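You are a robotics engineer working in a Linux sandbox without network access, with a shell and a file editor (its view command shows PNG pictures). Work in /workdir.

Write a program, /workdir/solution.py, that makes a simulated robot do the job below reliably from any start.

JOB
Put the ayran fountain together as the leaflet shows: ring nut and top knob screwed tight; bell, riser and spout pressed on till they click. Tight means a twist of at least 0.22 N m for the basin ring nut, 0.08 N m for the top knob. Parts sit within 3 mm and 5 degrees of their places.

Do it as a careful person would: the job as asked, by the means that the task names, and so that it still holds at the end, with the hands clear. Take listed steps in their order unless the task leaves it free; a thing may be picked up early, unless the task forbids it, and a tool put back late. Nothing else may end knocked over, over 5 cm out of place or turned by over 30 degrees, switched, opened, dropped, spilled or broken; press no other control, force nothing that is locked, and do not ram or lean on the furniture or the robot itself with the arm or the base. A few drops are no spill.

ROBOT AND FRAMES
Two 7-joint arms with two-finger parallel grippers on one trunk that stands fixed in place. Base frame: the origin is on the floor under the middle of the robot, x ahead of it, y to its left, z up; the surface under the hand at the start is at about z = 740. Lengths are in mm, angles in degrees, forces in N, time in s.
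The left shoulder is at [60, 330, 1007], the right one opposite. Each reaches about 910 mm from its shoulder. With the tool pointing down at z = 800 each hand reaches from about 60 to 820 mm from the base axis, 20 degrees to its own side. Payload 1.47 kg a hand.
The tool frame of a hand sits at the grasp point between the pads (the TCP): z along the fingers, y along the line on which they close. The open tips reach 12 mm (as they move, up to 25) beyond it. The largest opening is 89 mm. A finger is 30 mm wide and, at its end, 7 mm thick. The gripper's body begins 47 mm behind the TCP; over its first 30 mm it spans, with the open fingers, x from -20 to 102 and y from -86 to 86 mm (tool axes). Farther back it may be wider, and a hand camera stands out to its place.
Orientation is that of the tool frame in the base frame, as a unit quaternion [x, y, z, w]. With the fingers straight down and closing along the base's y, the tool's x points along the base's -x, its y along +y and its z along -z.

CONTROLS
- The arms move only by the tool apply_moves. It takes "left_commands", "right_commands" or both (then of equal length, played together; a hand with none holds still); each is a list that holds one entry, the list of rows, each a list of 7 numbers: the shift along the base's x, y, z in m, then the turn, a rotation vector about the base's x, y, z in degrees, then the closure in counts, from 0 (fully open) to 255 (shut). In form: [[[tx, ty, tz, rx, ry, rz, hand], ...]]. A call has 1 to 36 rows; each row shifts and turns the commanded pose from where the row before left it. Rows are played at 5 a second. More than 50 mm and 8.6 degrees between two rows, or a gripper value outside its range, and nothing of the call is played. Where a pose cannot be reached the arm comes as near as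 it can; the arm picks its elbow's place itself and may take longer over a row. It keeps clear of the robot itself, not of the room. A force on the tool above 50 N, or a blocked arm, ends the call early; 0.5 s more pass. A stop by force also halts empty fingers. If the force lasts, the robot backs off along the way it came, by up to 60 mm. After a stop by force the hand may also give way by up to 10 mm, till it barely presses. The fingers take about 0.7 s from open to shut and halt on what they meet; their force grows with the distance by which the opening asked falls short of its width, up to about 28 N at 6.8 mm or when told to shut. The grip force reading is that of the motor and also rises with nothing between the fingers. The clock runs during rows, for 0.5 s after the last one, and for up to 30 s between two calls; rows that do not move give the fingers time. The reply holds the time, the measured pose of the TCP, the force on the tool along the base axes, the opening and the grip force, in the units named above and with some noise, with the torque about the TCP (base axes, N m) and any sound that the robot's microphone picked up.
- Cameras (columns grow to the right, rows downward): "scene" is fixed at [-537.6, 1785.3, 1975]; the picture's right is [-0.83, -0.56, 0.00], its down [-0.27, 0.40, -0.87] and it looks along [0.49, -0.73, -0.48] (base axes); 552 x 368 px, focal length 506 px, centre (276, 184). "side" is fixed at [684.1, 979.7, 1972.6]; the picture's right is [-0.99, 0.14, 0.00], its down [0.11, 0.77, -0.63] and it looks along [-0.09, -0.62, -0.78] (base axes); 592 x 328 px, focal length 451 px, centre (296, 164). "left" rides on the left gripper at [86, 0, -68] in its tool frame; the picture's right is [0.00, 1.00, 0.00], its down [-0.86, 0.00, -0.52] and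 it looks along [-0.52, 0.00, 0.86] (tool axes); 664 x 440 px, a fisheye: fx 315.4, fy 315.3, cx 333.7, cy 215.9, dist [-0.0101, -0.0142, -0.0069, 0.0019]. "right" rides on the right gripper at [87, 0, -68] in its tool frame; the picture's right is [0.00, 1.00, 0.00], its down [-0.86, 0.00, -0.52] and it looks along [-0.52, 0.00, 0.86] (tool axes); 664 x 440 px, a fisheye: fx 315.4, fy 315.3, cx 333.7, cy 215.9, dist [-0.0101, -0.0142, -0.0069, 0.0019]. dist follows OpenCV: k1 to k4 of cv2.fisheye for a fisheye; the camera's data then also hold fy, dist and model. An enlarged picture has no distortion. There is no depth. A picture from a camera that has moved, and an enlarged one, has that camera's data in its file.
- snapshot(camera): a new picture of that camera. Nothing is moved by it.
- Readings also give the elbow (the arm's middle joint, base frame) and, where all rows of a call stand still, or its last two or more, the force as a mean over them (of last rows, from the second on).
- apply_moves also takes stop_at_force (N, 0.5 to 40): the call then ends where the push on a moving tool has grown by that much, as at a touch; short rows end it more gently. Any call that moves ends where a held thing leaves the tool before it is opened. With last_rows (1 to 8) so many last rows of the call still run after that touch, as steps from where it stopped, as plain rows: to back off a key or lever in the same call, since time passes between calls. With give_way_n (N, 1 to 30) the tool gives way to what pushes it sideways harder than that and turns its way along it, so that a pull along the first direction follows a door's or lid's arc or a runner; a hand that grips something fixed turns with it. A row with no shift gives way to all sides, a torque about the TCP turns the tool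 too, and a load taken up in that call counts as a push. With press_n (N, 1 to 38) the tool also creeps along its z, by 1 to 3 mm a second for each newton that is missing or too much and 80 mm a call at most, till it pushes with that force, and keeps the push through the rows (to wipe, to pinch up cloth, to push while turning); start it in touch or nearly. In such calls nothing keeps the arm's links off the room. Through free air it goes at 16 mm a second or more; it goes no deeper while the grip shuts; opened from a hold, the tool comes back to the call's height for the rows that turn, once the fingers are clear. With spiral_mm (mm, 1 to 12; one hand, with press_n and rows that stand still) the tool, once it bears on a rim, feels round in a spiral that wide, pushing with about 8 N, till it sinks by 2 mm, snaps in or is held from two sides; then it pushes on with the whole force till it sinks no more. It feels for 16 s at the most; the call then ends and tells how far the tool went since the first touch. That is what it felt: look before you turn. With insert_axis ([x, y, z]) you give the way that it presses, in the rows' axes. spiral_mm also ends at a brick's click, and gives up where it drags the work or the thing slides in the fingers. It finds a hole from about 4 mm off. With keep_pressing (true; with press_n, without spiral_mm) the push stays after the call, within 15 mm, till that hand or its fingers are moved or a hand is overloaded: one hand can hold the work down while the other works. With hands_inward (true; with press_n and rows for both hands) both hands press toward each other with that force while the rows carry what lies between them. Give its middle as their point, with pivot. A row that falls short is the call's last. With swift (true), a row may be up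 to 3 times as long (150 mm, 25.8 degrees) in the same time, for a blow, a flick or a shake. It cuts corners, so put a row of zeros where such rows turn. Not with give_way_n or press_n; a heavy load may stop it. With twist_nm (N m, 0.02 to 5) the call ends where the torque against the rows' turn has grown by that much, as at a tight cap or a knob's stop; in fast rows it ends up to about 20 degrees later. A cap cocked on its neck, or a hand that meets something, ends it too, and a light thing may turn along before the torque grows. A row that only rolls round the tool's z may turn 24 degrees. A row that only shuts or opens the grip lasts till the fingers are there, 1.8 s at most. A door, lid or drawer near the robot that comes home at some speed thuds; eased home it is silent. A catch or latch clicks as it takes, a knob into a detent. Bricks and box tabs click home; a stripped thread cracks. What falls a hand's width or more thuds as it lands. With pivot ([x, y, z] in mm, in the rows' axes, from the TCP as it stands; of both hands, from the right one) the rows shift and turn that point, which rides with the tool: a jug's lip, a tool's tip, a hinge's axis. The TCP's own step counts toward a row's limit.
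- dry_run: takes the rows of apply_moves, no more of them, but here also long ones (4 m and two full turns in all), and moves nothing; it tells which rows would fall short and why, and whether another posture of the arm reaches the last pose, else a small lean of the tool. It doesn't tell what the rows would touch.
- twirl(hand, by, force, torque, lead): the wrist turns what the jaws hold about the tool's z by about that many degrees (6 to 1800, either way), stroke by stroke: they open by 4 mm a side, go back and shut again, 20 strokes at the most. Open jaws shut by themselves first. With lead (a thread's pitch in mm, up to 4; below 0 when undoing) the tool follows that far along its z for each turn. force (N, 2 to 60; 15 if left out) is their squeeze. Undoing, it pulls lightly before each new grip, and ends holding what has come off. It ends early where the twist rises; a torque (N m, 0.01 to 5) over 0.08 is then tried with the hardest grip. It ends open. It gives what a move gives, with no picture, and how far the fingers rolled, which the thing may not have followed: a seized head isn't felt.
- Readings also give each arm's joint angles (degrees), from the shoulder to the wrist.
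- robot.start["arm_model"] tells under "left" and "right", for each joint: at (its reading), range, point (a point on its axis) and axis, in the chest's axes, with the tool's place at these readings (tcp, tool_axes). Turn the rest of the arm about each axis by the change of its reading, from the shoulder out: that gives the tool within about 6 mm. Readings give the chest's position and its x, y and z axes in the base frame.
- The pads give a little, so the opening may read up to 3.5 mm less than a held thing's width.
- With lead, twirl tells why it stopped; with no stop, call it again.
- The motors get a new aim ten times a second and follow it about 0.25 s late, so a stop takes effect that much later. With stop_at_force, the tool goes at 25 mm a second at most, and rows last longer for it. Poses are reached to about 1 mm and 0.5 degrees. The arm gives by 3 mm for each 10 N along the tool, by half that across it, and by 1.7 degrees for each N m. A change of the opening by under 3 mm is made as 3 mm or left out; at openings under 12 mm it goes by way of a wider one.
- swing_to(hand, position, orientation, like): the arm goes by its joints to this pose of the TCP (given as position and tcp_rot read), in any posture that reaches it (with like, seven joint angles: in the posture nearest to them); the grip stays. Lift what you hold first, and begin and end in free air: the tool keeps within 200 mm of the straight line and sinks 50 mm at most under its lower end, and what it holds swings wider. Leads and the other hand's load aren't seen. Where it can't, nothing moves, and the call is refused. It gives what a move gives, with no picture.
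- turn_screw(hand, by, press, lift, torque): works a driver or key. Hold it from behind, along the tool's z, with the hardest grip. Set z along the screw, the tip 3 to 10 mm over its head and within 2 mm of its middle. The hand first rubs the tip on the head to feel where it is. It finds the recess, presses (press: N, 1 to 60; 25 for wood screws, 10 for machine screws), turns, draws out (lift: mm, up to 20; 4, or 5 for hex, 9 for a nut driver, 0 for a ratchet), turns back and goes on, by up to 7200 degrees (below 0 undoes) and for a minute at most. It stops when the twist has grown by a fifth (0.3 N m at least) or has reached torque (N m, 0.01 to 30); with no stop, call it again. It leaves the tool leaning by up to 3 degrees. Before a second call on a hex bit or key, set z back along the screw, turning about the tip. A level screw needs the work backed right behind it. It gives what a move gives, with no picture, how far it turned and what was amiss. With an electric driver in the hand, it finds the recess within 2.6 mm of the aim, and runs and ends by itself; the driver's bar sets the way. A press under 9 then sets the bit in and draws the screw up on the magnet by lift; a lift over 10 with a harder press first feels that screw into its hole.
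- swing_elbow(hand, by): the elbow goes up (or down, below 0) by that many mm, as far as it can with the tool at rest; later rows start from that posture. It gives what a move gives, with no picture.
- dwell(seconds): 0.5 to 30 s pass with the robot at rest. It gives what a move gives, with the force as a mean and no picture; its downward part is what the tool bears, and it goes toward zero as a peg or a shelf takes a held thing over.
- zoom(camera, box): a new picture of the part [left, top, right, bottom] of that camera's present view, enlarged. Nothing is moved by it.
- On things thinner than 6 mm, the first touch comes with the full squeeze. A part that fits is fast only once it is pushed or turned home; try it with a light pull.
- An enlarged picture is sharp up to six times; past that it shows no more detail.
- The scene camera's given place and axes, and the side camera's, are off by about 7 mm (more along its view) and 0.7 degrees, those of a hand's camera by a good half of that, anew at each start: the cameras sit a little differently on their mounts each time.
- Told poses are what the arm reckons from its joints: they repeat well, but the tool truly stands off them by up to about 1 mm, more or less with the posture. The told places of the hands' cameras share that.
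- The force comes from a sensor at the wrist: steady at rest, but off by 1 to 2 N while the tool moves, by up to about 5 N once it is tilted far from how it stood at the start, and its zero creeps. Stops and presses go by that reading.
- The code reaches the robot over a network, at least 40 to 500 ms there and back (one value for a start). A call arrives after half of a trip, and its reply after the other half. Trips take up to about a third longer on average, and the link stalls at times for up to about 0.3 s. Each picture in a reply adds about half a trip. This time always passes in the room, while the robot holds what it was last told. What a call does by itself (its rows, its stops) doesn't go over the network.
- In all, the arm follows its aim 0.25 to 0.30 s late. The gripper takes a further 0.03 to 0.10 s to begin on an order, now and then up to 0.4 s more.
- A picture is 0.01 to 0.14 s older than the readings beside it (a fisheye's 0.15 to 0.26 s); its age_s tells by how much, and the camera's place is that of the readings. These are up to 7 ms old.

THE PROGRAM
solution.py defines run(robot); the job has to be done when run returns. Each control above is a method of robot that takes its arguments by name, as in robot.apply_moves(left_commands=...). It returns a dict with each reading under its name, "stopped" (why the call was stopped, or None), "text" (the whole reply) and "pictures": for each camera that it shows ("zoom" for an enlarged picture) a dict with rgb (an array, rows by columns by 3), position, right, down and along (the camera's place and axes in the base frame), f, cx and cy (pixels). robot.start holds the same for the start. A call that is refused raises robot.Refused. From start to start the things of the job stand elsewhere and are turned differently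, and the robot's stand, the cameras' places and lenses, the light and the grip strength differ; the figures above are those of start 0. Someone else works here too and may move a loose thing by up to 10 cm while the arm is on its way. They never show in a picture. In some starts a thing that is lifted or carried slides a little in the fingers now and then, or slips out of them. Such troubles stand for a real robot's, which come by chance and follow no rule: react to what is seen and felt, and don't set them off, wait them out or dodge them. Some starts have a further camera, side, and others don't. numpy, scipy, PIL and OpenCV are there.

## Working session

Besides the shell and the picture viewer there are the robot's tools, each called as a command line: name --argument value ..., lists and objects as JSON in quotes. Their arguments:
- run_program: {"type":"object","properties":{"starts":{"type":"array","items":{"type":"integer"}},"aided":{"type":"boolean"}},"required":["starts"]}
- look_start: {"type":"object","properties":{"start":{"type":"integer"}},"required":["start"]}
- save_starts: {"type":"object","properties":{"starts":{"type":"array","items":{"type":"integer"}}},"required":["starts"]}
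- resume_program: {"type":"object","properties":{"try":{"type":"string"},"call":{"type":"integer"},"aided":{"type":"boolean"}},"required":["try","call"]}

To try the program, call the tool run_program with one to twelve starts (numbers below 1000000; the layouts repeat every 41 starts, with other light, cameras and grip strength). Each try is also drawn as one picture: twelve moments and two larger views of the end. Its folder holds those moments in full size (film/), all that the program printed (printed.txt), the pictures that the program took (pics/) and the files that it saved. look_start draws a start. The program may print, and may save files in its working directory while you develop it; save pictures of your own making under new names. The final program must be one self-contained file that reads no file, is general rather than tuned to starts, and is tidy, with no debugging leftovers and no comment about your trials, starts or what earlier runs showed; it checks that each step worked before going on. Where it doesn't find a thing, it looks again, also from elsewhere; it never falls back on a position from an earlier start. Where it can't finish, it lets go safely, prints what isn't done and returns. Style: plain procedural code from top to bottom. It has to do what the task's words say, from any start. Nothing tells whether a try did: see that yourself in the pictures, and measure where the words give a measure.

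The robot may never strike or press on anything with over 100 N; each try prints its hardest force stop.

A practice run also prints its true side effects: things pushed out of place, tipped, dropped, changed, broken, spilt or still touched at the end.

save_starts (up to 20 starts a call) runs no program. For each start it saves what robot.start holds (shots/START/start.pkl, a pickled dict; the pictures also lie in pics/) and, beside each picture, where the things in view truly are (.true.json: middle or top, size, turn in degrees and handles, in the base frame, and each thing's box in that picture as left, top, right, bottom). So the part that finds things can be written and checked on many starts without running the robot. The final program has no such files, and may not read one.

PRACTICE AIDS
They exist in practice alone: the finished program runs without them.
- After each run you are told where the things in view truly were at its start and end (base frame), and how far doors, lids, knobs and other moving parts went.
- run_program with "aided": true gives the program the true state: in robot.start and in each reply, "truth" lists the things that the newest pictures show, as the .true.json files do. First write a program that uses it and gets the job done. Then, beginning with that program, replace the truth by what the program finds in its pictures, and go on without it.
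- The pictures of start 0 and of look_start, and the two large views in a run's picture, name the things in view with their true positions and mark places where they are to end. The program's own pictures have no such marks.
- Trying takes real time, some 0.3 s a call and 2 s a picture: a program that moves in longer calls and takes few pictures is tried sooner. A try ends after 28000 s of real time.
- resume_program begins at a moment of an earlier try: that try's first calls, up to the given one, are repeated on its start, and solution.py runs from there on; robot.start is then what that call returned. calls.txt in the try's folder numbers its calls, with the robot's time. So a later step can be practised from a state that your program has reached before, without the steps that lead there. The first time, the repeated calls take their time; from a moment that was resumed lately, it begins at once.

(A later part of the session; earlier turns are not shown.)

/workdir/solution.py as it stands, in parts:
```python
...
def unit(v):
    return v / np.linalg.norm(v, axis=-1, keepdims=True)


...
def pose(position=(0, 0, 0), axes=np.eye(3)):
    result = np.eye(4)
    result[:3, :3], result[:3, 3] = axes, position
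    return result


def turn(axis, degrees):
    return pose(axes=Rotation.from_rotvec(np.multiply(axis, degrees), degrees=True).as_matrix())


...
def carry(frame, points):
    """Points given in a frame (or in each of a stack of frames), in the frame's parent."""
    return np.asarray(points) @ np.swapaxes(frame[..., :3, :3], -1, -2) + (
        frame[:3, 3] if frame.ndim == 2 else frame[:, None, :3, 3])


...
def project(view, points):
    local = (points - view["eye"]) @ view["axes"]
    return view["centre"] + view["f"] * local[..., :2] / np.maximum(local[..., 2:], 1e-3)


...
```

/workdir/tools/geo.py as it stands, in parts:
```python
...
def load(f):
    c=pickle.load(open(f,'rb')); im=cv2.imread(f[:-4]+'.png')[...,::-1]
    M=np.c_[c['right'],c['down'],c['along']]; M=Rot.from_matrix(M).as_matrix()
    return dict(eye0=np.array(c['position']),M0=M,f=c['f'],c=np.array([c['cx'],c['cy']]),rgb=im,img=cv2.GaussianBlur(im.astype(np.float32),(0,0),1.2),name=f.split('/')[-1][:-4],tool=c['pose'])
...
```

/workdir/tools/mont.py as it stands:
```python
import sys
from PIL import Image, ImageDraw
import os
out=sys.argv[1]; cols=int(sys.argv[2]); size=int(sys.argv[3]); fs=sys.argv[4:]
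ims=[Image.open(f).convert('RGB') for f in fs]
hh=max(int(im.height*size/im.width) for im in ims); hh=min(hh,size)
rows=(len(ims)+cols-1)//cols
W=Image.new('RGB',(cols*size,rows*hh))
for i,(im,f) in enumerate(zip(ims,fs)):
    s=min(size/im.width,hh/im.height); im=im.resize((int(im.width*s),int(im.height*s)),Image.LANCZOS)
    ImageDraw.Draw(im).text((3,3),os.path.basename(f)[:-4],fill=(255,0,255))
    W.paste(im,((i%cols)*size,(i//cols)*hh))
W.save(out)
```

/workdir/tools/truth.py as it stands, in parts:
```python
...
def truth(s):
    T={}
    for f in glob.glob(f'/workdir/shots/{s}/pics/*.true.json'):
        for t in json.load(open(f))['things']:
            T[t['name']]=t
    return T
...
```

```bash
cd /workdir && cat src/30_motion.py src/40_vision.py src/50_camera.py && cat tools/b.sh
```

```text
# ------------------------------------------------------------------ the arms
def call(control, **arguments):
    reply = getattr(job.robot, control)(**arguments)
    if "left_position" in reply:
        job.reading = reply
    return reply


def tool(hand):
    return pose(job.reading[hand + "_position"], Rotation.from_quat(job.reading[hand + "_tcp_rot"]).as_matrix())


def width(hand):
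    return job.reading[hand + "_gripper_width"]


def tip(opening):
    """How far the finger tips reach beyond the TCP."""
    return np.sqrt(50 ** 2 - (opening / 2 - 11) ** 2) - 25


def hand_boxes(opening):
    """The hand as boxes (low corner, high corner) in its tool frame."""
    inner, end = opening / 2, tip(opening)
    knuckle = 53 + 0.37 * opening
    finger = [((-15, inner, end - 42), (15, inner + 7.5, end)), ((-8, inner, end - 45), (8, inner + 14, end - 11)),
              ((-14, inner, end - 62), (14, inner + 22, end - 39)), ((-8, inner, end - 95), (8, knuckle, end - 56))]
    mirrored = [((a[0], -b[1], a[2]), (b[0], -a[1], b[2])) for a, b in finger]
    body = [((-24, -51, -90), (24, 51, -47)), ((-38, -51, -185), (38, 51, -90)),
            ((-56, -20, -120), (-30, 20, -83)), ((72, -14, -100), (106, 14, -66))]
    return [(np.array(low, float), np.array(high, float)) for low, high in finger + mirrored + body]


def posture(hand, positions, along):
    """The elbow-up arm that has its TCP at these positions and its tool along these directions.

    Returns the wrist, its distance from the shoulder, its bend, and the direction across
    the tool from which the last joint counts its roll.
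    """
    flange = positions - 247 * along - job.shoulder[hand]
    forearm = unit(flange * (1, 1, 0))
    for _ in range(4):
        outward = unit(forearm - along * dot(forearm, along))
        wrist = flange - 76 * outward
        stretch = np.linalg.norm(wrist, axis=-1, keepdims=True)
        dip = np.arccos(np.clip((stretch ** 2 + 351.2 ** 2 - 297.7 ** 2) / (2 * stretch * 351.2), -1, 1)) + 0.222
        line = wrist / stretch
        forearm = line * np.cos(dip) - unit(Z - line * line[..., 2:]) * np.sin(dip)
    return wrist + job.shoulder[hand], stretch[..., 0], angle(forearm, along), outward


def roll_of(hand, frames):
    outward = posture(hand, frames[..., :3, 3], frames[..., :3, 2])[3]
    return np.degrees(np.arctan2(dot(outward, frames[..., :3, 1]), dot(outward, frames[..., :3, 0])))[..., 0]


def rolled(hand, position, along, roll):
    """The tool pose with the last joint at about this roll; at 0 the camera is on the far side."""
    return aimed(position, along, posture(hand, position, along)[3]) @ turn(Z, -roll)


def glide(hand, start, goal, first_roll):
    """Poses along a straight line, turning the way that the last joint allows."""
    last_roll = roll_of(hand, goal)
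    span = max(np.linalg.norm(goal[:3, 3] - start[:3, 3]) / 28,
               (abs(last_roll - first_roll) + angle(start[:3, 2], goal[:3, 2])) / 5)
    parts = np.linspace(0, 1, int(span) + 3)[1:]
    parts = 0.5 * parts + 0.25 * (1 - np.cos(np.pi * parts))
    blends = [start + t * (goal - start) for t in parts]
    return [rolled(hand, blend[:3, 3], unit(blend[:3, 2]), first_roll + t * (last_roll - first_roll))
            for t, blend in zip(parts, blends)]


def present_roll(hand):
    joint = job.reading[hand + "_joint angles"][6] * (1 if hand == "left" else -1)
    roll = roll_of(hand, tool(hand))
    return roll + 360 * round((joint - roll) / 360)


def rows_through(hand, frames, longest=40):
    rows = []
    for a, b in zip([tool(hand), *frames], frames):
        shift, rotation = b[:3, 3] - a[:3, 3], turn_between(a, b)
        count = int(max(np.linalg.norm(shift) / longest, np.linalg.norm(rotation) / 8.4)) + 1
        rows += [[*(shift / 1000 / count), *(rotation / count)]] * count
    return rows


def play(hand, rows, rest=0, **options):
    """Play rows of shift and turn, then rest for some rows; returns the last reply."""
    rows = [[*map(float, row), job.closure[hand]] for row in rows + [[0] * 6] * rest]
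    for first in range(0, len(rows), 36):
        reply = call("apply_moves", **{hand + "_commands": [rows[first:first + 36]]}, **options)
        if reply["stopped"]:
            break
    return reply


def line(hand, goal, step=20, rest=1, **options):
    return play(hand, rows_through(hand, [goal], step), rest, **options)


def set_opening(hand, opening):
    job.closure[hand] = int(np.clip(round((OPEN - opening) / 0.349), 0, 255))
    play(hand, [], 1)
    return width(hand)


# ----------------------------------------------------------- outline fitting
def solid_of(profiles):
    """The half section of stacked profiles as a bitmap of 8 cells a millimetre, a little shrunk."""
    corners = [np.round(np.array(profile, float) * 8).astype(np.int32) for profile in profiles]
    width, top = np.vstack(corners).max(0) + 3
    bitmap = np.zeros((top + 1, width), np.uint8)
    for polygon in corners:
        cv2.fillPoly(bitmap, [polygon + (0, 1)], 1)
    return cv2.erode(bitmap, np.ones((3, 3), np.uint8))[1:]


def model_of(name):
    if name not in job.models:
        profile = THINGS[name]["profile"]
        job.models[name] = dict(profiles=[profile], rods=rods_of(name), solid=solid_of([profile]),
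                                pivot=Z * height(name) / 2)
    return job.models[name]


def behind_solid(solid, points, eye):
    """Which points a body of revolution hides from the eye, all in the body's frame."""
    size = np.hypot(solid.shape[0], 2 * solid.shape[1]) / 8
    along = np.cumsum(np.linspace(0.35, max(0.35, size / 70), 140))
    samples = points[:, None] + unit(eye - points)[:, None] * along[:, None]
    row = np.round(samples[..., 2] * 8).astype(int)
    column = np.round(np.hypot(samples[..., 0], samples[..., 1]) * 8).astype(int)
    return solid[np.clip(row, -1, solid.shape[0] - 1), np.minimum(column, solid.shape[1] - 1)].any(1)


def behind_box(low, high, points, eye):
    """Which points a box hides from the eye, all in the box's frame."""
    span = eye - points + 1e-9
    ends = np.stack([(low - points) / span, (high - points) / span])
    enter, leave = ends.min(0).max(1), ends.max(0).min(1)
    return (enter < leave) & (leave > 0) & (enter < 1)


def hidden(view, points):
    """Which points (base frame) the hands and what else stands in the view hide."""
    result = np.zeros(len(points), bool)
    for tool, boxes in view["hands"]:
        local, eye = carry(inverse(tool), points), carry(inverse(tool), view["eye"])
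        for low, high in boxes:
            result |= behind_box(low, high, local, eye)
    for name, frame in view["screens"]:
        back = inverse(frame)
        result |= behind_solid(model_of(name)["solid"], carry(back, points), carry(back, view["eye"]))
    return result


def outline(view, model, frame):
    """Points on the model's visible edges, and the edges' directions there (base frame)."""
    eye = carry(inverse(frame), view["eye"])
    points, tangents = [], []

    def add_line(a, b):
        count = int(np.clip(np.linalg.norm(b - a) / 2, 4, 16))
        points.append(a + np.linspace(0.1, 0.9, count)[:, None] * (b - a))
        tangents.append(np.tile(unit(b - a), (count, 1)))

    for profile in model["profiles"]:
        for k, (r, z) in enumerate(profile):
            (r0, z0), (r1, z1) = profile[k - 1], profile[(k + 1) % len(profile)]
            if r > 0 and angle(unit(np.array([r - r0, z - z0])), unit(np.array([r1 - r, z1 - z]))) > 17:
                a = np.linspace(0, 2 * np.pi, int(np.clip(3 * r, 12, 60)), endpoint=False)
                points.append(np.c_[r * np.cos(a), r * np.sin(a), z + 0 * a])
                tangents.append(np.c_[-np.sin(a), np.cos(a), 0 * a])
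            if r > 0 and r1 > 0 and z1 - z > 2:
                grazing = (r + (r1 - r) / (z1 - z) * (eye[2] - z)) / np.hypot(eye[0], eye[1])
                for side in (-1, 1) if abs(grazing) < 1 else ():
                    b = np.arctan2(eye[1], eye[0]) + side * np.arccos(grazing)
                    out = np.array([np.cos(b), np.sin(b), 0])
                    add_line(r * out + z * Z, r1 * out + z1 * Z)
    for a, b, radius in model["rods"]:
        for side in (-1, 1) if radius else (0,):
            aside = side * radius * unit(np.cross(b - a, eye - a))
            add_line(a + aside, b + aside)
    points, tangents = np.vstack(points), np.vstack(tangents)
    if model["solid"] is not None:
        seen = ~behind_solid(model["solid"], points, eye)
        points, tangents = points[seen], tangents[seen]
    points, tangents = carry(frame, points), tangents @ frame[:3, :3].T
    seen = ~hidden(view, points)
    return points[seen], tangents[seen]


def project(view, points):
    local = (points - view["eye"]) @ view["axes"]
    return view["centre"] + view["f"] * local[..., :2] / np.maximum(local[..., 2:], 1e-3)


def normals(view, points, tangents):
    along = unit(project(view, points + 0.1 * tangents) - project(view, points) + 1e-9)
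    return np.c_[-along[:, 1], along[:, 0]]


def in_picture(view, pixels):
    return ((pixels > 4) & (pixels < np.array(view["rgb"].shape[1::-1]) - 5)).all(-1)


def edge_field(view, blur):
    """Per pixel, how clearly an edge runs there (0 to 1) times the phasor of twice its direction."""
    blur = round(max(1.0, blur), 1)
    if blur not in view["fields"]:
        image = cv2.GaussianBlur(view["rgb"].astype(np.float32), (0, 0), blur)
        gx, gy = (cv2.Sobel(image, cv2.CV_32F, *order, scale=blur / 8) for order in ((1, 0), (0, 1)))
        field = (gx * gx - gy * gy).sum(2) + 2j * (gx * gy).sum(2)
        field /= np.abs(field) + 4 + 3 * np.median(np.abs(field))
        field[[0, -1]] = field[:, [0, -1]] = 0
        view["fields"][blur] = field.astype(np.complex64)
    return view["fields"][blur]


def match(view, points, tangents, shifts, blur):
    """For each shift of the outline, how well the picture's edges run along it (up to 1)."""
    field = edge_field(view, blur)
    normal = normals(view, points, tangents)
    phasor = ((normal[:, 0] - 1j * normal[:, 1]) ** 2).astype(np.complex64)
    local = ((points - view["eye"]) @ view["axes"]).astype(np.float32)
    local = local + (shifts @ view["axes"]).astype(np.float32)[:, None]
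    scale = view["f"] / np.maximum(local[..., 2], 1)
    column, row = (np.clip(local[..., k] * scale + view["centre"][k] + 0.5, 0, field.shape[1 - k] - 1).astype(int)
                   for k in (0, 1))
    return (field[row, column] @ phasor).real / len(points)


def grid(first, second, reach, cell):
    """Shifts along two directions, out to the reach."""
    ticks = np.arange(-round(reach / cell), round(reach / cell) + 1) * cell
    a, b = (v.ravel() for v in np.meshgrid(ticks, ticks))
    return (np.outer(a, first) + np.outer(b, second))[np.hypot(a, b) <= reach + cell / 2]


def scale_at(view, point):
    """Pixels a millimetre."""
    return view["f"] / max((point - view["eye"]) @ view["axes"][:, 2], 1)


def search(view, model, guesses, shifts, cell):
    """Each guess at its best shift, as (score, pose), the best first."""
    blur = 0.6 * cell * scale_at(view, carry(guesses[0], model["pivot"]))
    results = []
    for guess in guesses:
        points, tangents = outline(view, model, guess)
        if len(points) > 20:
            some = slice(None, None, len(points) // 130 + 1)
            scores = match(view, points[some], tangents[some], shifts, blur)
            results.append((scores.max(), shifted(guess, shifts[scores.argmax()])))
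    return sorted(results, key=lambda result: -result[0])


def nearest_edges(view, pixels, normal, reach):
    """How far along each normal the most telling edge lies, in pixels, and how strong it is."""
    steps = np.arange(-reach - 1, reach + 1.01, 0.5)
    line = (pixels[:, None] + normal[:, None] * steps[:, None]).astype(np.float32)
    colours = cv2.remap(view["smooth"], line[..., 0], line[..., 1], cv2.INTER_LINEAR,
                        borderMode=cv2.BORDER_REPLICATE)
    slope, steps = np.linalg.norm(colours[:, 4:] - colours[:, :-4], axis=2) / 2, steps[3:-3]
    before, here, after = slope[:, :-2], slope[:, 1:-1], slope[:, 2:]
    peaks = here * (here >= before) * (here >= after)
    k = np.arange(len(pixels)), (peaks / (peaks + 10) * np.exp(-0.5 * (steps / (0.6 * reach)) ** 2)).argmax(1)
    fine = 0.5 * (before[k] - after[k]) / np.minimum(before[k] - 2 * here[k] + after[k], -1e-6)
    return steps[k[1]] + 0.5 * np.clip(fine, -0.5, 0.5), peaks[k]


def refine(view, model, frame, axes, spread, slack):
    """Pull the model onto the picture's edges; returns (score, pose).

    spread is how far the pose may well be off along (mm) and about (degrees) the three
    axes, and slack how far from the model (mm) an edge is looked for at first.
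    """
    spread = np.r_[spread[:3], np.radians(spread[3:])] + 1e-6
    scale = scale_at(view, carry(frame, model["pivot"]))
    moved = np.zeros(6)
    for reach in np.geomspace(max(3.0, slack * scale), 3.0, 7):
        points, tangents = outline(view, model, frame)
        seen = in_picture(view, project(view, points))
        if seen.sum() < 20:
            return 0.0, frame
        points, tangents, pivot = points[seen], tangents[seen], carry(frame, model["pivot"])
        pixels, normal = project(view, points), normals(view, points, tangents)
        offset, strength = nearest_edges(view, pixels, normal, reach)
        weight = 0.5 * strength / (strength + 5) / (1 + (offset / (0.4 * reach)) ** 2) ** 2
        motions = [*axes.T, *(np.cross(axis, points - pivot) for axis in axes.T)]
        slopes = np.hstack([dot(project(view, points + 1e-3 * m) - pixels, normal) * 1e3 for m in motions])
        step = np.linalg.solve(slopes.T @ (slopes * weight[:, None]) + np.diag(spread ** -2),
                               slopes.T @ (weight * offset) - moved / spread ** 2)
        moved += step
        frame = pose(pivot + axes @ step[:3]) @ turn(axes @ step[3:], np.degrees(1)) @ pose(-pivot) @ frame
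    points, tangents = outline(view, model, frame)
    seen = in_picture(view, project(view, points))
    if seen.sum() < 20:
        return 0.0, frame
    score = match(view, points[seen], tangents[seen], np.zeros((1, 3)), 0.15 * scale)[0]
    return score * min(1.0, 2 * seen.mean()), frame


def locate(view, model, guesses, axes, reach, spread, cell=1.0, shifts=None):
    """Search round the guesses in the plane of the first two axes, then refine; returns (score, pose)."""
    first, second = axes.T[:2]
    coarse = search(view, model, guesses, grid(first, second, reach, cell) if shifts is None else shifts, cell)
    fits = [refine(view, model, fine, axes, spread, cell)
            for _, found in coarse[:3]
            for _, fine in search(view, model, [found], grid(first, second, 4 * cell, cell / 2), cell / 2)]
    return max(fits, key=lambda fit: fit[0], default=(0.0, guesses[0]))


# ---------------------------------------------------------- the hand cameras
def told_camera(picture):
    axes = np.c_[picture["right"], picture["down"], picture["along"]]
    return pose(picture["position"], Rotation.from_matrix(axes).as_matrix())


def picture_of(hand, points, screens=()):
    """An enlarged picture that covers the points (base frame), ready for fitting."""
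    lens = job.lens[hand]
    local = carry(inverse(tool(hand) @ job.camera[hand]), points)
    off_axis = np.hypot(local[:, :1], local[:, 1:2]) + 1e-9
    pixels = (lens["cx"], lens["cy"]) + lens["f"] * np.arctan2(off_axis, local[:, 2:]) * local[:, :2] / off_axis
    size = lens["rgb"].shape[1::-1]
    low = np.clip(pixels.min(0), 0, np.subtract(size, 40))
    high = np.clip(pixels.max(0), low + 40, size)
    picture = call("zoom", camera=hand, box=[int(v) for v in (*low, *high)])["pictures"]["zoom"]
    hand_pose = told_camera(picture) @ inverse(job.told_mount[hand])
    camera = hand_pose @ job.camera[hand]
    rgb = np.ascontiguousarray(picture["rgb"], np.uint8)
    hands = [(hand_pose if h == hand else tool(h), hand_boxes(width(h))[:-1 if h == hand else None])
             for h in (BUILDER, HELPER)]
    return dict(rgb=rgb, smooth=cv2.GaussianBlur(rgb.astype(np.float32), (0, 0), 1.2), fields={},
                eye=camera[:3, 3], axes=camera[:3, :3], f=picture["f"], tool=hand_pose, hands=hands,
                centre=np.array([picture["cx"], picture["cy"]]) - 0.5, screens=list(screens))


def ball(centre, radius):
    return centre + radius * unit(np.array([v for v in product((-1., 0., 1.), repeat=3) if any(v)]))


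def calibrate(hand):
    """Measure how the camera sits on the hand, from the outline of the open fingers."""
    edges = [(np.multiply(a, (1, side, 1)), np.multiply(b, (1, side, 1)), 0)
             for a, b in FINGER_EDGES for side in (-1, 1)]
    fingers = dict(profiles=[], rods=edges, solid=None, pivot=job.told_mount[hand][:3, 3])
    job.camera[hand] = job.told_mount[hand]
    view = picture_of(hand, carry(tool(hand), [(20, y, z) for y, z in ((-75, -30), (75, -30), (0, 15), (0, -55))]))
    view["hands"] = []
    fingers["pivot"] = np.zeros(3)
    guesses = [shifted(view["tool"], depth * view["axes"][:, 2]) for depth in np.arange(-20, 20.1, 1.25)]
    score, seen = locate(view, fingers, guesses, view["axes"], 9, (3, 3, 3, 0.7, 0.7, 0.7), 0.7)
    job.camera[hand] = inverse(seen) @ view["tool"] @ job.told_mount[hand]
    return score


def begin(robot):
    job.robot, job.reading = robot, robot.start
    job.models, job.lens, job.told_mount, job.camera, job.shoulder = {}, {}, {}, {}, {}
    job.closure = {BUILDER: 0, HELPER: 0}
    for hand in (BUILDER, HELPER):
        job.shoulder[hand] = np.add(robot.start["chest position"], robot.start["arm_model"][hand]["point"][0])
        job.lens[hand] = robot.start["pictures"][hand]
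        job.camera[hand] = job.told_mount[hand] = inverse(tool(hand)) @ told_camera(job.lens[hand])


#!/bin/bash
# build solution.py from the modules, with stdin appended if asked
cd /workdir; cat src/[1-9]*.py > solution.py
if [ "$1" = "+" ]; then cat >> solution.py; fi
python3 -c "import ast;ast.parse(open('/workdir/solution.py').read())"
```

```bash
cd /workdir && cat src/xlib.py tools/mk.sh tools/truth.py && tail -40 solution.py && ls runs runs/011_start17 runs/011_start17/pics tools && cat shots/17/pics/000_scene.true.json | head -80
```

```text
import numpy as np, cv2, pickle
from scipy.spatial.transform import Rotation as Rot
from PIL import Image
S={}
def unit(v):
    v=np.asarray(v,float); return v/np.linalg.norm(v)
def init(robot):
    S['robot']=robot; S['r']=robot.start; S['truth']={}
    S['grip']={h:(0 if robot.start[h+'_gripper_width']>85 else 255) for h in('left','right')}
    upd(robot.start)
def upd(r):
    if 'left_position' in r: S['r']=r
    tr=r.get('truth')
    if tr:
        if isinstance(tr,dict): tr=tr.get('things',tr)
        for t in tr: S['truth'][t['name']]=t
    return r
def pose(h):
    r=S['r']; return np.array(r[h+'_position']),Rot.from_quat(r[h+'_tcp_rot']).as_matrix()
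def frame(z,x):
    z=unit(z); x=np.asarray(x,float); x=unit(x-z*(x@z)); return np.c_[x,np.cross(z,x),z]
def down(yaw=0,tilt=0):
    # yaw: heading of the fingers' lean; tilt>0 leans the fingers forward (camera underneath)
    return (Rot.from_euler('z',yaw,degrees=True)*Rot.from_euler('y',-tilt,degrees=True)).as_matrix()@np.diag([-1.,1,-1])
def rows(h,p,R,g,step=40,astep=8,n=None):
    p0,R0=pose(h)
    d=np.asarray(p,float)-p0; rv=Rot.from_matrix(R@R0.T).as_rotvec(degrees=True)
    if n is None: n=int(max(1,np.ceil(np.linalg.norm(d)/step),np.ceil(np.linalg.norm(rv)/astep)))
    return [list(d/n/1000)+list(rv/n)+[g]]*n
def go(h,p=None,R=None,g=None,step=40,astep=8,tail=0,**kw):
    p0,R0=pose(h)
    if p is None:p=p0
    if R is None:R=R0
    if g is None:g=S['grip'][h]
    S['grip'][h]=g
    rs=rows(h,p,R,g,step,astep)+[[0,0,0,0,0,0,g]]*tail
    for i in range(0,len(rs),36):
        r=upd(S['robot'].apply_moves(**{h+'_commands':[[list(map(float,x)) for x in rs[i:i+36]]]},**kw))
        if r['stopped']: print('  stopped:',r['stopped']); break
    return r
def rel(h,d,g=None,n=1,rv=(0,0,0),tail=0,**kw):
    if g is None:g=S['grip'][h]
    S['grip'][h]=g
    rs=[[float(x) for x in list(np.array(d)/1000/n)+list(np.array(rv)/n)+[g]]]*n+[[0,0,0,0,0,0,g]]*tail
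    r=upd(S['robot'].apply_moves(**{h+'_commands':[rs]},**kw))
    if r['stopped']: print('  stopped:',r['stopped'])
    return r
def grip(h,g):
    return rel(h,[0,0,0],g)
def show(h,tag=''):
    r=S['r']; p,R=pose(h)
    extra=[l for l in r['text'].split('\n') if not l.startswith(('left','right','chest','time'))]
    print(tag,'t',r['time'],h,p,'z',R[:,2].round(3),'F',r[h+'_wrist_force'],'T',r[h+'_ft_torque'],'w',r[h+'_gripper_width'],'gf',r[h+'_finger_force'],extra)
CAMP=np.array([86.5,0,-68.]); CAMD=np.array([-0.517,0,0.856])
def view(h,target,dist,yaw,tilt):
    R=down(yaw,tilt); p=np.asarray(target,float)-R@CAMD*dist-R@CAMP
    return p,R
def proj(c,P):
    q=(np.atleast_2d(P)-c['position'])@np.c_[c['right'],c['down'],c['along']]
    if c.get('model')=='fisheye':
        r=np.hypot(q[:,0],q[:,1])+1e-9; th=np.arctan2(r,q[:,2]); k=c['dist']
        td=th*(1+k[0]*th**2+k[1]*th**4+k[2]*th**6+k[3]*th**8)
        return np.c_[c['cx']+c['f']*td*q[:,0]/r,c['cy']+c['fy']*td*q[:,1]/r]
    return np.c_[c['cx']+c['f']*q[:,0]/q[:,2],c['cy']+c['f']*q[:,1]/q[:,2]]
def camnow(h):
    c=dict(S.setdefault('cam0',{}).get(h) or S['robot'].start['pictures'][h]) if False else dict(S['cams'][h])
    p,R=pose(h)
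    c['position']=p+R@c['position']
    for k in('right','down','along'): c[k]=R@c[k]
    return c
def initcams():
    S['cams']={}
    st=S['robot'].start
    for h in('left','right'):
        if h in st.get('pictures',{}): c=dict(st['pictures'][h])
        else: c=dict(S['robot'].snapshot(camera=h)['pictures'][h])
        c.pop('rgb'); p,R=pose(h)
        c['position']=R.T@(np.array(c['position'])-p)
        for k in('right','down','along'): c[k]=R.T@np.array(c[k])
        S['cams'][h]=c
def zoomat(h,P,rad,name=None):
    c=camnow(h); uv=proj(c,P)[0]; d=np.linalg.norm(np.asarray(P)-c['position']); s=c['f']*rad/d
    box=[max(0,uv[0]-s),max(0,uv[1]-s),min(664,uv[0]+s),min(440,uv[1]+s)]
    r=upd(S['robot'].zoom(camera=h,box=[int(round(b)) for b in box]))
    z=r['pictures']['zoom']
    if name:
        Image.fromarray(z['rgb']).save(name+'.png'); pickle.dump({**{k:v for k,v in z.items() if k!='rgb'},'pose':pose(h)},open(name+'.pkl','wb'))
    return z
def tc(n): return np.array(S['truth'][n]['centre'],float)
SH={'left':np.array([60,330,1007.]),'right':np.array([60,-330,1007.])}
UP=np.array([0,0,1.])
def posture(h,p,z):
    fl=p-247*z; a5=unit(unit(fl-SH[h])*[1,1,0])
    for _ in range(4):
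        u=unit(a5-z*(a5@z)); d=fl-76*u-SH[h]; L=np.linalg.norm(d); d=d/L
        g=np.arccos(np.clip((L*L+351.2**2-297.7**2)/(2*L*351.2),-1,1))+np.radians(12.7)
        a5=d*np.cos(g)-unit(UP-d*d[2])*np.sin(g)
    return L,u,np.degrees(np.arccos(a5@z))
def rollof(h,p,R):
    u=posture(h,p,R[:,2])[1]
    return np.degrees(np.arctan2(-np.cross(u,R[:,0])@R[:,2],u@R[:,0]))
def withroll(h,p,z,roll):
    u=posture(h,p,z)[1]; a=np.radians(roll)
    return frame(z,u*np.cos(a)-np.cross(z,u)*np.sin(a))
def travel(h,p,R,g=None,step=35,astep=7,tail=1,**kw):
    p=np.asarray(p,float); p0,R0=pose(h)
    if g is None:g=S['grip'][h]
    S['grip'][h]=g
    j7=S['r'][h+'_joint angles'][6]*(1 if h=='left' else -1)
    r0=rollof(h,p0,R0); r0+=360*round((j7-r0)/360); r1=rollof(h,p,R)
    n=int(max(1,np.linalg.norm(p-p0)/step,(abs(r1-r0)+np.degrees(np.arccos(min(1,R0[:,2]@R[:,2]))))/astep))+1
    while True:
        ps=[(p0+(p-p0)*t,withroll(h,p0+(p-p0)*t,unit(R0[:,2]*(1-t)+R[:,2]*t),r0+(r1-r0)*t)) for t in np.linspace(0,1,n+1)]
        rs=[[*map(float,(b[0]-a[0])/1000),*map(float,Rot.from_matrix(b[1]@a[1].T).as_rotvec(degrees=True)),g] for a,b in zip(ps,ps[1:])]
        if max(np.linalg.norm(x[3:6]) for x in rs)<8.4: break
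        n+=3
    rs+=[[0,0,0,0,0,0,g]]*tail
    for i in range(0,len(rs),36):
        r=upd(S['robot'].apply_moves(**{h+'_commands':[rs[i:i+36]]},**kw))
        if r['stopped']: print('  stopped:',r['stopped']); break
    return r
def look(h,target,dist,roll,tilt):
    # roll: camera side relative to outward; tilt>0: flatter view
    d=np.asarray(target,float)-SH[h]; yaw=np.degrees(np.arctan2(d[1],d[0]))+roll+180
    return view(h,target,dist,yaw,tilt)
#!/bin/bash
cd /workdir; cat src/xlib.py - > solution.py
import json,glob,pickle,sys
def truth(s):
    T={}
    for f in glob.glob(f'/workdir/shots/{s}/pics/*.true.json'):
        for t in json.load(open(f))['things']:
            T[t['name']]=t
    return T
if __name__=='__main__':
    for s in range(44):
        T=truth(s)
        print('start',s, len(T))
        if s<5:
          for n in sorted(T):
            t=T[n]; print('   ',n,t['centre'],t['size'],t['yaw'],t['tilt'],t['foot_top_z'], {k:v for k,v in t.items() if k not in ('name','centre','size','yaw','tilt','foot_top_z','box')})
    view = picture_of(hand, carry(tool(hand), [(20, y, z) for y, z in ((-75, -30), (75, -30), (0, 15), (0, -55))]))
    view["hands"] = []
    fingers["pivot"] = np.zeros(3)
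    guesses = [shifted(view["tool"], depth * view["axes"][:, 2]) for depth in np.arange(-20, 20.1, 1.25)]
    score, seen = locate(view, fingers, guesses, view["axes"], 9, (3, 3, 3, 0.7, 0.7, 0.7), 0.7)
    job.camera[hand] = inverse(seen) @ view["tool"] @ job.told_mount[hand]
    return score


def begin(robot):
    job.robot, job.reading = robot, robot.start
    job.models, job.lens, job.told_mount, job.camera, job.shoulder = {}, {}, {}, {}, {}
    job.closure = {BUILDER: 0, HELPER: 0}
    for hand in (BUILDER, HELPER):
        job.shoulder[hand] = np.add(robot.start["chest position"], robot.start["arm_model"][hand]["point"][0])
        job.lens[hand] = robot.start["pictures"][hand]
        job.camera[hand] = job.told_mount[hand] = inverse(tool(hand)) @ told_camera(job.lens[hand])


import pickle
def run(robot):
    begin(robot); V=[]; TR={}
    global picture_of
    po=picture_of
    def picture_of(*a,**k):
        v=po(*a,**k); V.append(v); return v
    for hand in (BUILDER,HELPER):
        s=calibrate(hand); d=inverse(job.told_mount[hand])@job.camera[hand]
        print(hand,round(s,2),d[:3,3].round(2),(np.radians(turn_between(np.eye(4),d))*200).round(2))
    for hand,other,sg in ((HELPER,BUILDER,-1),(BUILDER,HELPER,1)):
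        g=rolled(other,np.array([300,-sg*420,1100.]),-Z,0); play(other,rows_through(other,glide(other,tool(other),g,present_roll(other))))
        for y in (440,220,0) if sg<0 else (440,220,30):
            cam=aimed([570,sg*y,1160],-Z*np.cos(.26)+sg*Y*np.sin(.26),X*-sg)
            g=cam@inverse(job.camera[hand])
            play(hand,rows_through(hand,glide(hand,tool(hand),g,present_roll(hand))),2)
            if np.linalg.norm(tool(hand)[:3,3]-g[:3,3])>3: print('short',hand,y,tool(hand)[:3,3]-g[:3,3],roll_of(hand,g))
            picture_of(hand,np.array([[x,sg*y+dy,TABLE] for x in (270,950) for dy in (-190,190)]))
    for t in robot.snapshot(camera='scene').get('truth',[]):
        if t['name']=='leaflet': print({k:t[k] for k in('centre','size','yaw','tilt','foot_top_z')})
    pickle.dump(dict(V=[{k:x for k,x in v.items() if k not in('smooth','fields')} for v in V],camera=job.camera,told=job.told_mount),open('views.pkl','wb'))
runs:
004_start0
005_start0
006_start0
007_start0
008_start17
009_start17
010_start17
011_start17
011_start8

runs/011_start17:
calls.txt
film
film.png
pics
printed.txt
solution.py
views.pkl

runs/011_start17/pics:
000_left.json
000_left.png
000_right.json
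000_right.png
000_scene.json
000_scene.png
000_side.json
000_side.png
001_zoom.json
001_zoom.png
002_zoom.json
002_zoom.png
006_zoom.json
006_zoom.png
009_zoom.json
009_zoom.png
011_zoom.json
011_zoom.png
016_zoom.json
016_zoom.png
018_zoom.json
018_zoom.png
021_zoom.json
021_zoom.png
022_scene.json
022_scene.png

tools:
b.sh
fing.py
geo.py
geo1.py
geo2.py
handgrid.py
lay.py
mk.sh
mont.py
summ.py
truth.py
{"time_s": 0.0, "things": [{"name": "fountain base", "centre": [586.0, 87.0, 788.0], "size": [170.0, 170.0, 96.0], "yaw": 4.0, "tilt": 0, "foot_top_z": [740.0, 836.0], "box": [248, 159, 301, 212]}, {"name": "basin gasket", "centre": [370.0, 210.0, 744.0], "size": [52.0, 52.0, 9.0], "yaw": 40.0, "tilt": 0, "foot_top_z": [740.0, 749.0], "box": [342, 173, 358, 189]}, {"name": "copper basin", "centre": [705.0, 463.0, 770.0], "size": [209.0, 209.0, 60.0], "yaw": 84.0, "tilt": 0, "foot_top_z": [740.0, 800.0], "box": [279, 265, 352, 339]}, {"name": "pump impeller", "centre": [672.0, 218.0, 749.0], "size": [38.0, 38.0, 18.0], "yaw": 66.0, "tilt": 0, "foot_top_z": [740.0, 758.0], "box": [270, 228, 282, 240]}, {"name": "foam dish", "centre": [726.0, -220.0, 756.0], "size": [111.0, 111.0, 32.0], "yaw": -28.0, "tilt": 0, "foot_top_z": [740.0, 772.0], "box": [172, 124, 205, 153]}, {"name": "basin ring nut", "centre": [376.0, 350.0, 748.0], "size": [43.0, 43.0, 16.0], "yaw": 160.0, "tilt": 0, "foot_top_z": [740.0, 756.0], "box": [369, 208, 383, 222]}, {"name": "pump bell", "centre": [553.0, -66.0, 770.0], "size": [53.0, 53.0, 61.0], "yaw": -89.0, "tilt": 0, "foot_top_z": [740.0, 801.0], "box": [249, 136, 265, 156]}, {"name": "riser tube", "centre": [559.0, -167.0, 753.0], "size": [29.0, 29.0, 92.0], "yaw": -62.0, "tilt": 96, "foot_top_z": [731.0, 775.0], "box": [235, 114, 243, 139]},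 {"name": "twin spout", "centre": [447.0, -119.0, 754.0], "size": [90.0, 28.0, 36.0], "yaw": -63.0, "tilt": 90, "foot_top_z": [740.0, 768.0], "box": [261, 113, 285, 127]}, {"name": "top knob", "centre": [428.0, 121.0, 751.0], "size": [23.0, 23.0, 28.0], "yaw": -144.0, "tilt": 90, "foot_top_z": [740.0, 763.0], "box": [315, 166, 323, 175]}, {"name": "tube stand", "centre": [655.0, -75.0, 751.0], "size": [70.0, 70.0, 22.0], "yaw": -90.0, "tilt": 0, "foot_top_z": [740.0, 762.0], "box": [216, 149, 245, 175]}]}
```

View /workdir/start0/pics/000_side.png

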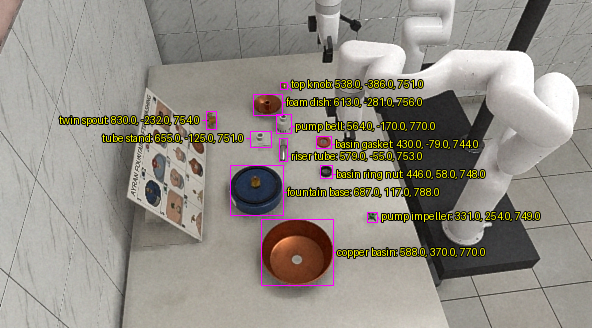

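```bash
cd /workdir && python3 tools/mont.py /tmp/m.png 3 520 runs/011_start17/pics/0{06,09,11,16,18,21}_zoom.png && python3 tools/mont.py /tmp/m2.png 3 520 runs/011_start8/pics/*_zoom.png; cat runs/011_start17/printed.txt; cat runs/011_start17/pics/006_zoom.json; cat runs/011_start17/calls.txt | cut -c1-150
```

```text
left 0.95 [  1.03  -0.5  -12.1 ] [0.83 0.08 0.73]
right 0.9 [-1.83  0.02 -5.3 ] [-0.11 -1.11 -1.18]
{'centre': [872.0, 110.0, 873.0], 'size': [420.0, 193.0, 265.0], 'yaw': -83.0, 'tilt': 0, 'foot_top_z': [740.0, 1005.0]}
{"position": [572.1, -442.0, 1154.5], "right": [1.0, 0.0003, 0.0071], "down": [-0.0016, -0.9665, 0.2566], "along": [0.007, -0.2566, -0.9665], "f": 325.6, "cx": 284.7, "cy": 458.4, "age_s": 0.188}1 0.1 s zoom
2 0.3 s zoom
3 7.8 s apply_moves
4 12.2 s apply_moves
5 12.3 s zoom
6 15.1 s apply_moves
7 15.2 s zoom
8 18.0 s apply_moves
9 18.1 s zoom
10 22.5 s apply_moves
11 29.1 s apply_moves
12 29.1 s zoom
13 32.0 s apply_moves
14 32.0 s zoom
15 34.7 s apply_moves
16 34.7 s zoom
17 34.8 s snapshot
```

View /tmp/m.png

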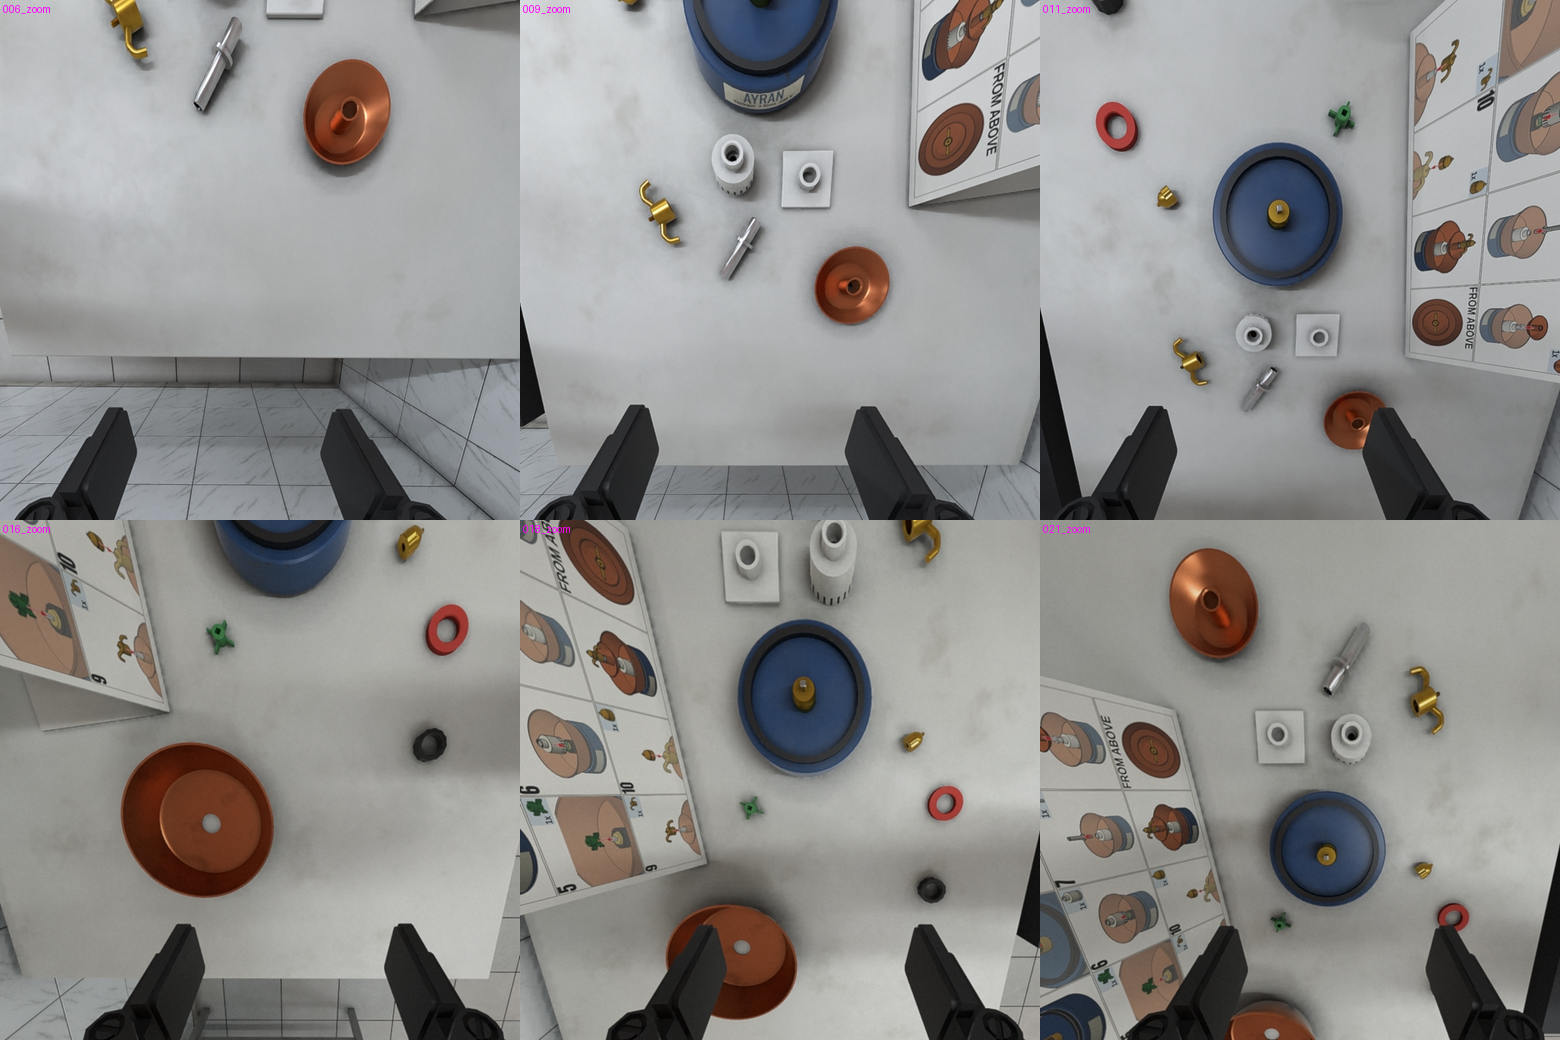

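```bash
cd /workdir && cat > /tmp/leaf.py <<'E'
import sys,pickle,numpy as np,cv2
sys.path.insert(0,'/workdir')
import solution as S
from solution import *
D=pickle.load(open('runs/011_start17/views.pkl','rb'))
V=D['V']
def ray(v,px): 
    d=np.r_[(np.array(px)-v['centre'])/v['f'],1]; return v['eye'],unit(v['axes']@d)
def tab(v,px):
    o,d=ray(v,px); return o+d*(740-o[2])/d[2]
k=664/520
print(tab(V[3],np.array([909-520,207])*k),tab(V[4],np.array([1407-1040,357])*k),tab(V[4],np.array([1411-1040,36])*k),tab(V[5],np.array([169,712-520])*k),tab(V[6],np.array([707-520,864-520])*k), tab(V[5],np.array([43,730-520])*k))
# board-plane rectification for several tilts
c=np.array([872,110,740.]); F=pose(c)@turn(Z,7)
out=[]
for tilt in (25,28,31):
    u,w=np.meshgrid(np.arange(240,-240,-1.),np.arange(320,-20,-1.))
    P=np.stack([-96.5+w*np.sin(np.radians(tilt)),u,w*np.cos(np.radians(tilt))],-1).reshape(-1,3)
    ims=[]
    for v in (V[4],V[6]):
        p=project(v,carry(F,P)).reshape(*u.shape,2).astype(np.float32)
        ims.append(cv2.remap(v['rgb'],p[...,0],p[...,1],cv2.INTER_LINEAR))
    out.append(np.vstack(ims))
cv2.imwrite('/tmp/m.png',np.hstack(out)[...,::-1])
E
python3 /tmp/leaf.py; python3 - <<'E'
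import sys; sys.path.insert(0,'/workdir/tools')
from truth import truth
import numpy as np
for s in range(41):
    T=truth(s); b=T['fountain base']['centre']
    print(s,b[:2],int(np.hypot(b[0]-60,b[1]-330)),int(np.hypot(b[0]-60,b[1]+330)),end=' | ')
E
```

```text
[ 810.45319119 -109.49471413  740.        ] [ 812.69033974 -112.29639077  740.        ] [757.74202325 309.69359014 740.        ] [754.84856807 302.82884514 740.        ] [754.92973122 307.09286292 740.        ] [943.5912391  325.61676717 740.        ]
0 [687.0, 117.0] 662 770 | 1 [641.0, 148.0] 608 752 | 2 [696.0, 45.0] 696 738 | 3 [607.0, 49.0] 614 665 | 4 [642.0, 42.0] 649 690 | 5 [470.0, -50.0] 559 496 | 6 [747.0, 136.0] 713 830 | 7 [680.0, 99.0] 661 753 | 8 [364.0, -18.0] 462 435 | 9 [635.0, 24.0] 651 675 | 10 [678.0, 101.0] 659 753 | 11 [484.0, 69.0] 497 582 | 12 [659.0, 79.0] 649 725 | 13 [605.0, -50.0] 664 612 | 14 [669.0, 170.0] 629 787 | 15 [612.0, 90.0] 601 693 | 16 [723.0, 83.0] 707 781 | 17 [586.0, 87.0] 579 671 | 18 [665.0, 136.0] 635 763 | 19 [638.0, 158.0] 603 756 | 20 [712.0, 194.0] 666 836 | 21 [685.0, 102.0] 665 759 | 22 [581.0, 85.0] 575 666 | 23 [700.0, 61.0] 694 749 | 24 [410.0, 234.0] 362 663 | 25 [551.0, 152.0] 522 688 | 26 [464.0, 20.0] 509 534 | 27 [530.0, 32.0] 556 593 | 28 [676.0, -38.0] 717 681 | 29 [688.0, 87.0] 673 753 | 30 [714.0, -128.0] 798 684 | 31 [681.0, -25.0] 715 691 | 32 [622.0, 24.0] 639 664 | 33 [619.0, 64.0] 619 683 | 34 [557.0, 91.0] 551 651 | 35 [707.0, -27.0] 738 714 | 36 [433.0, 234.0] 385 676 | 37 [548.0, 105.0] 537 653 | 38 [697.0, 49.0] 696 741 | 39 [602.0, 46.0] 611 659 | 40 [737.0, 1.0] 752 753 | 
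```

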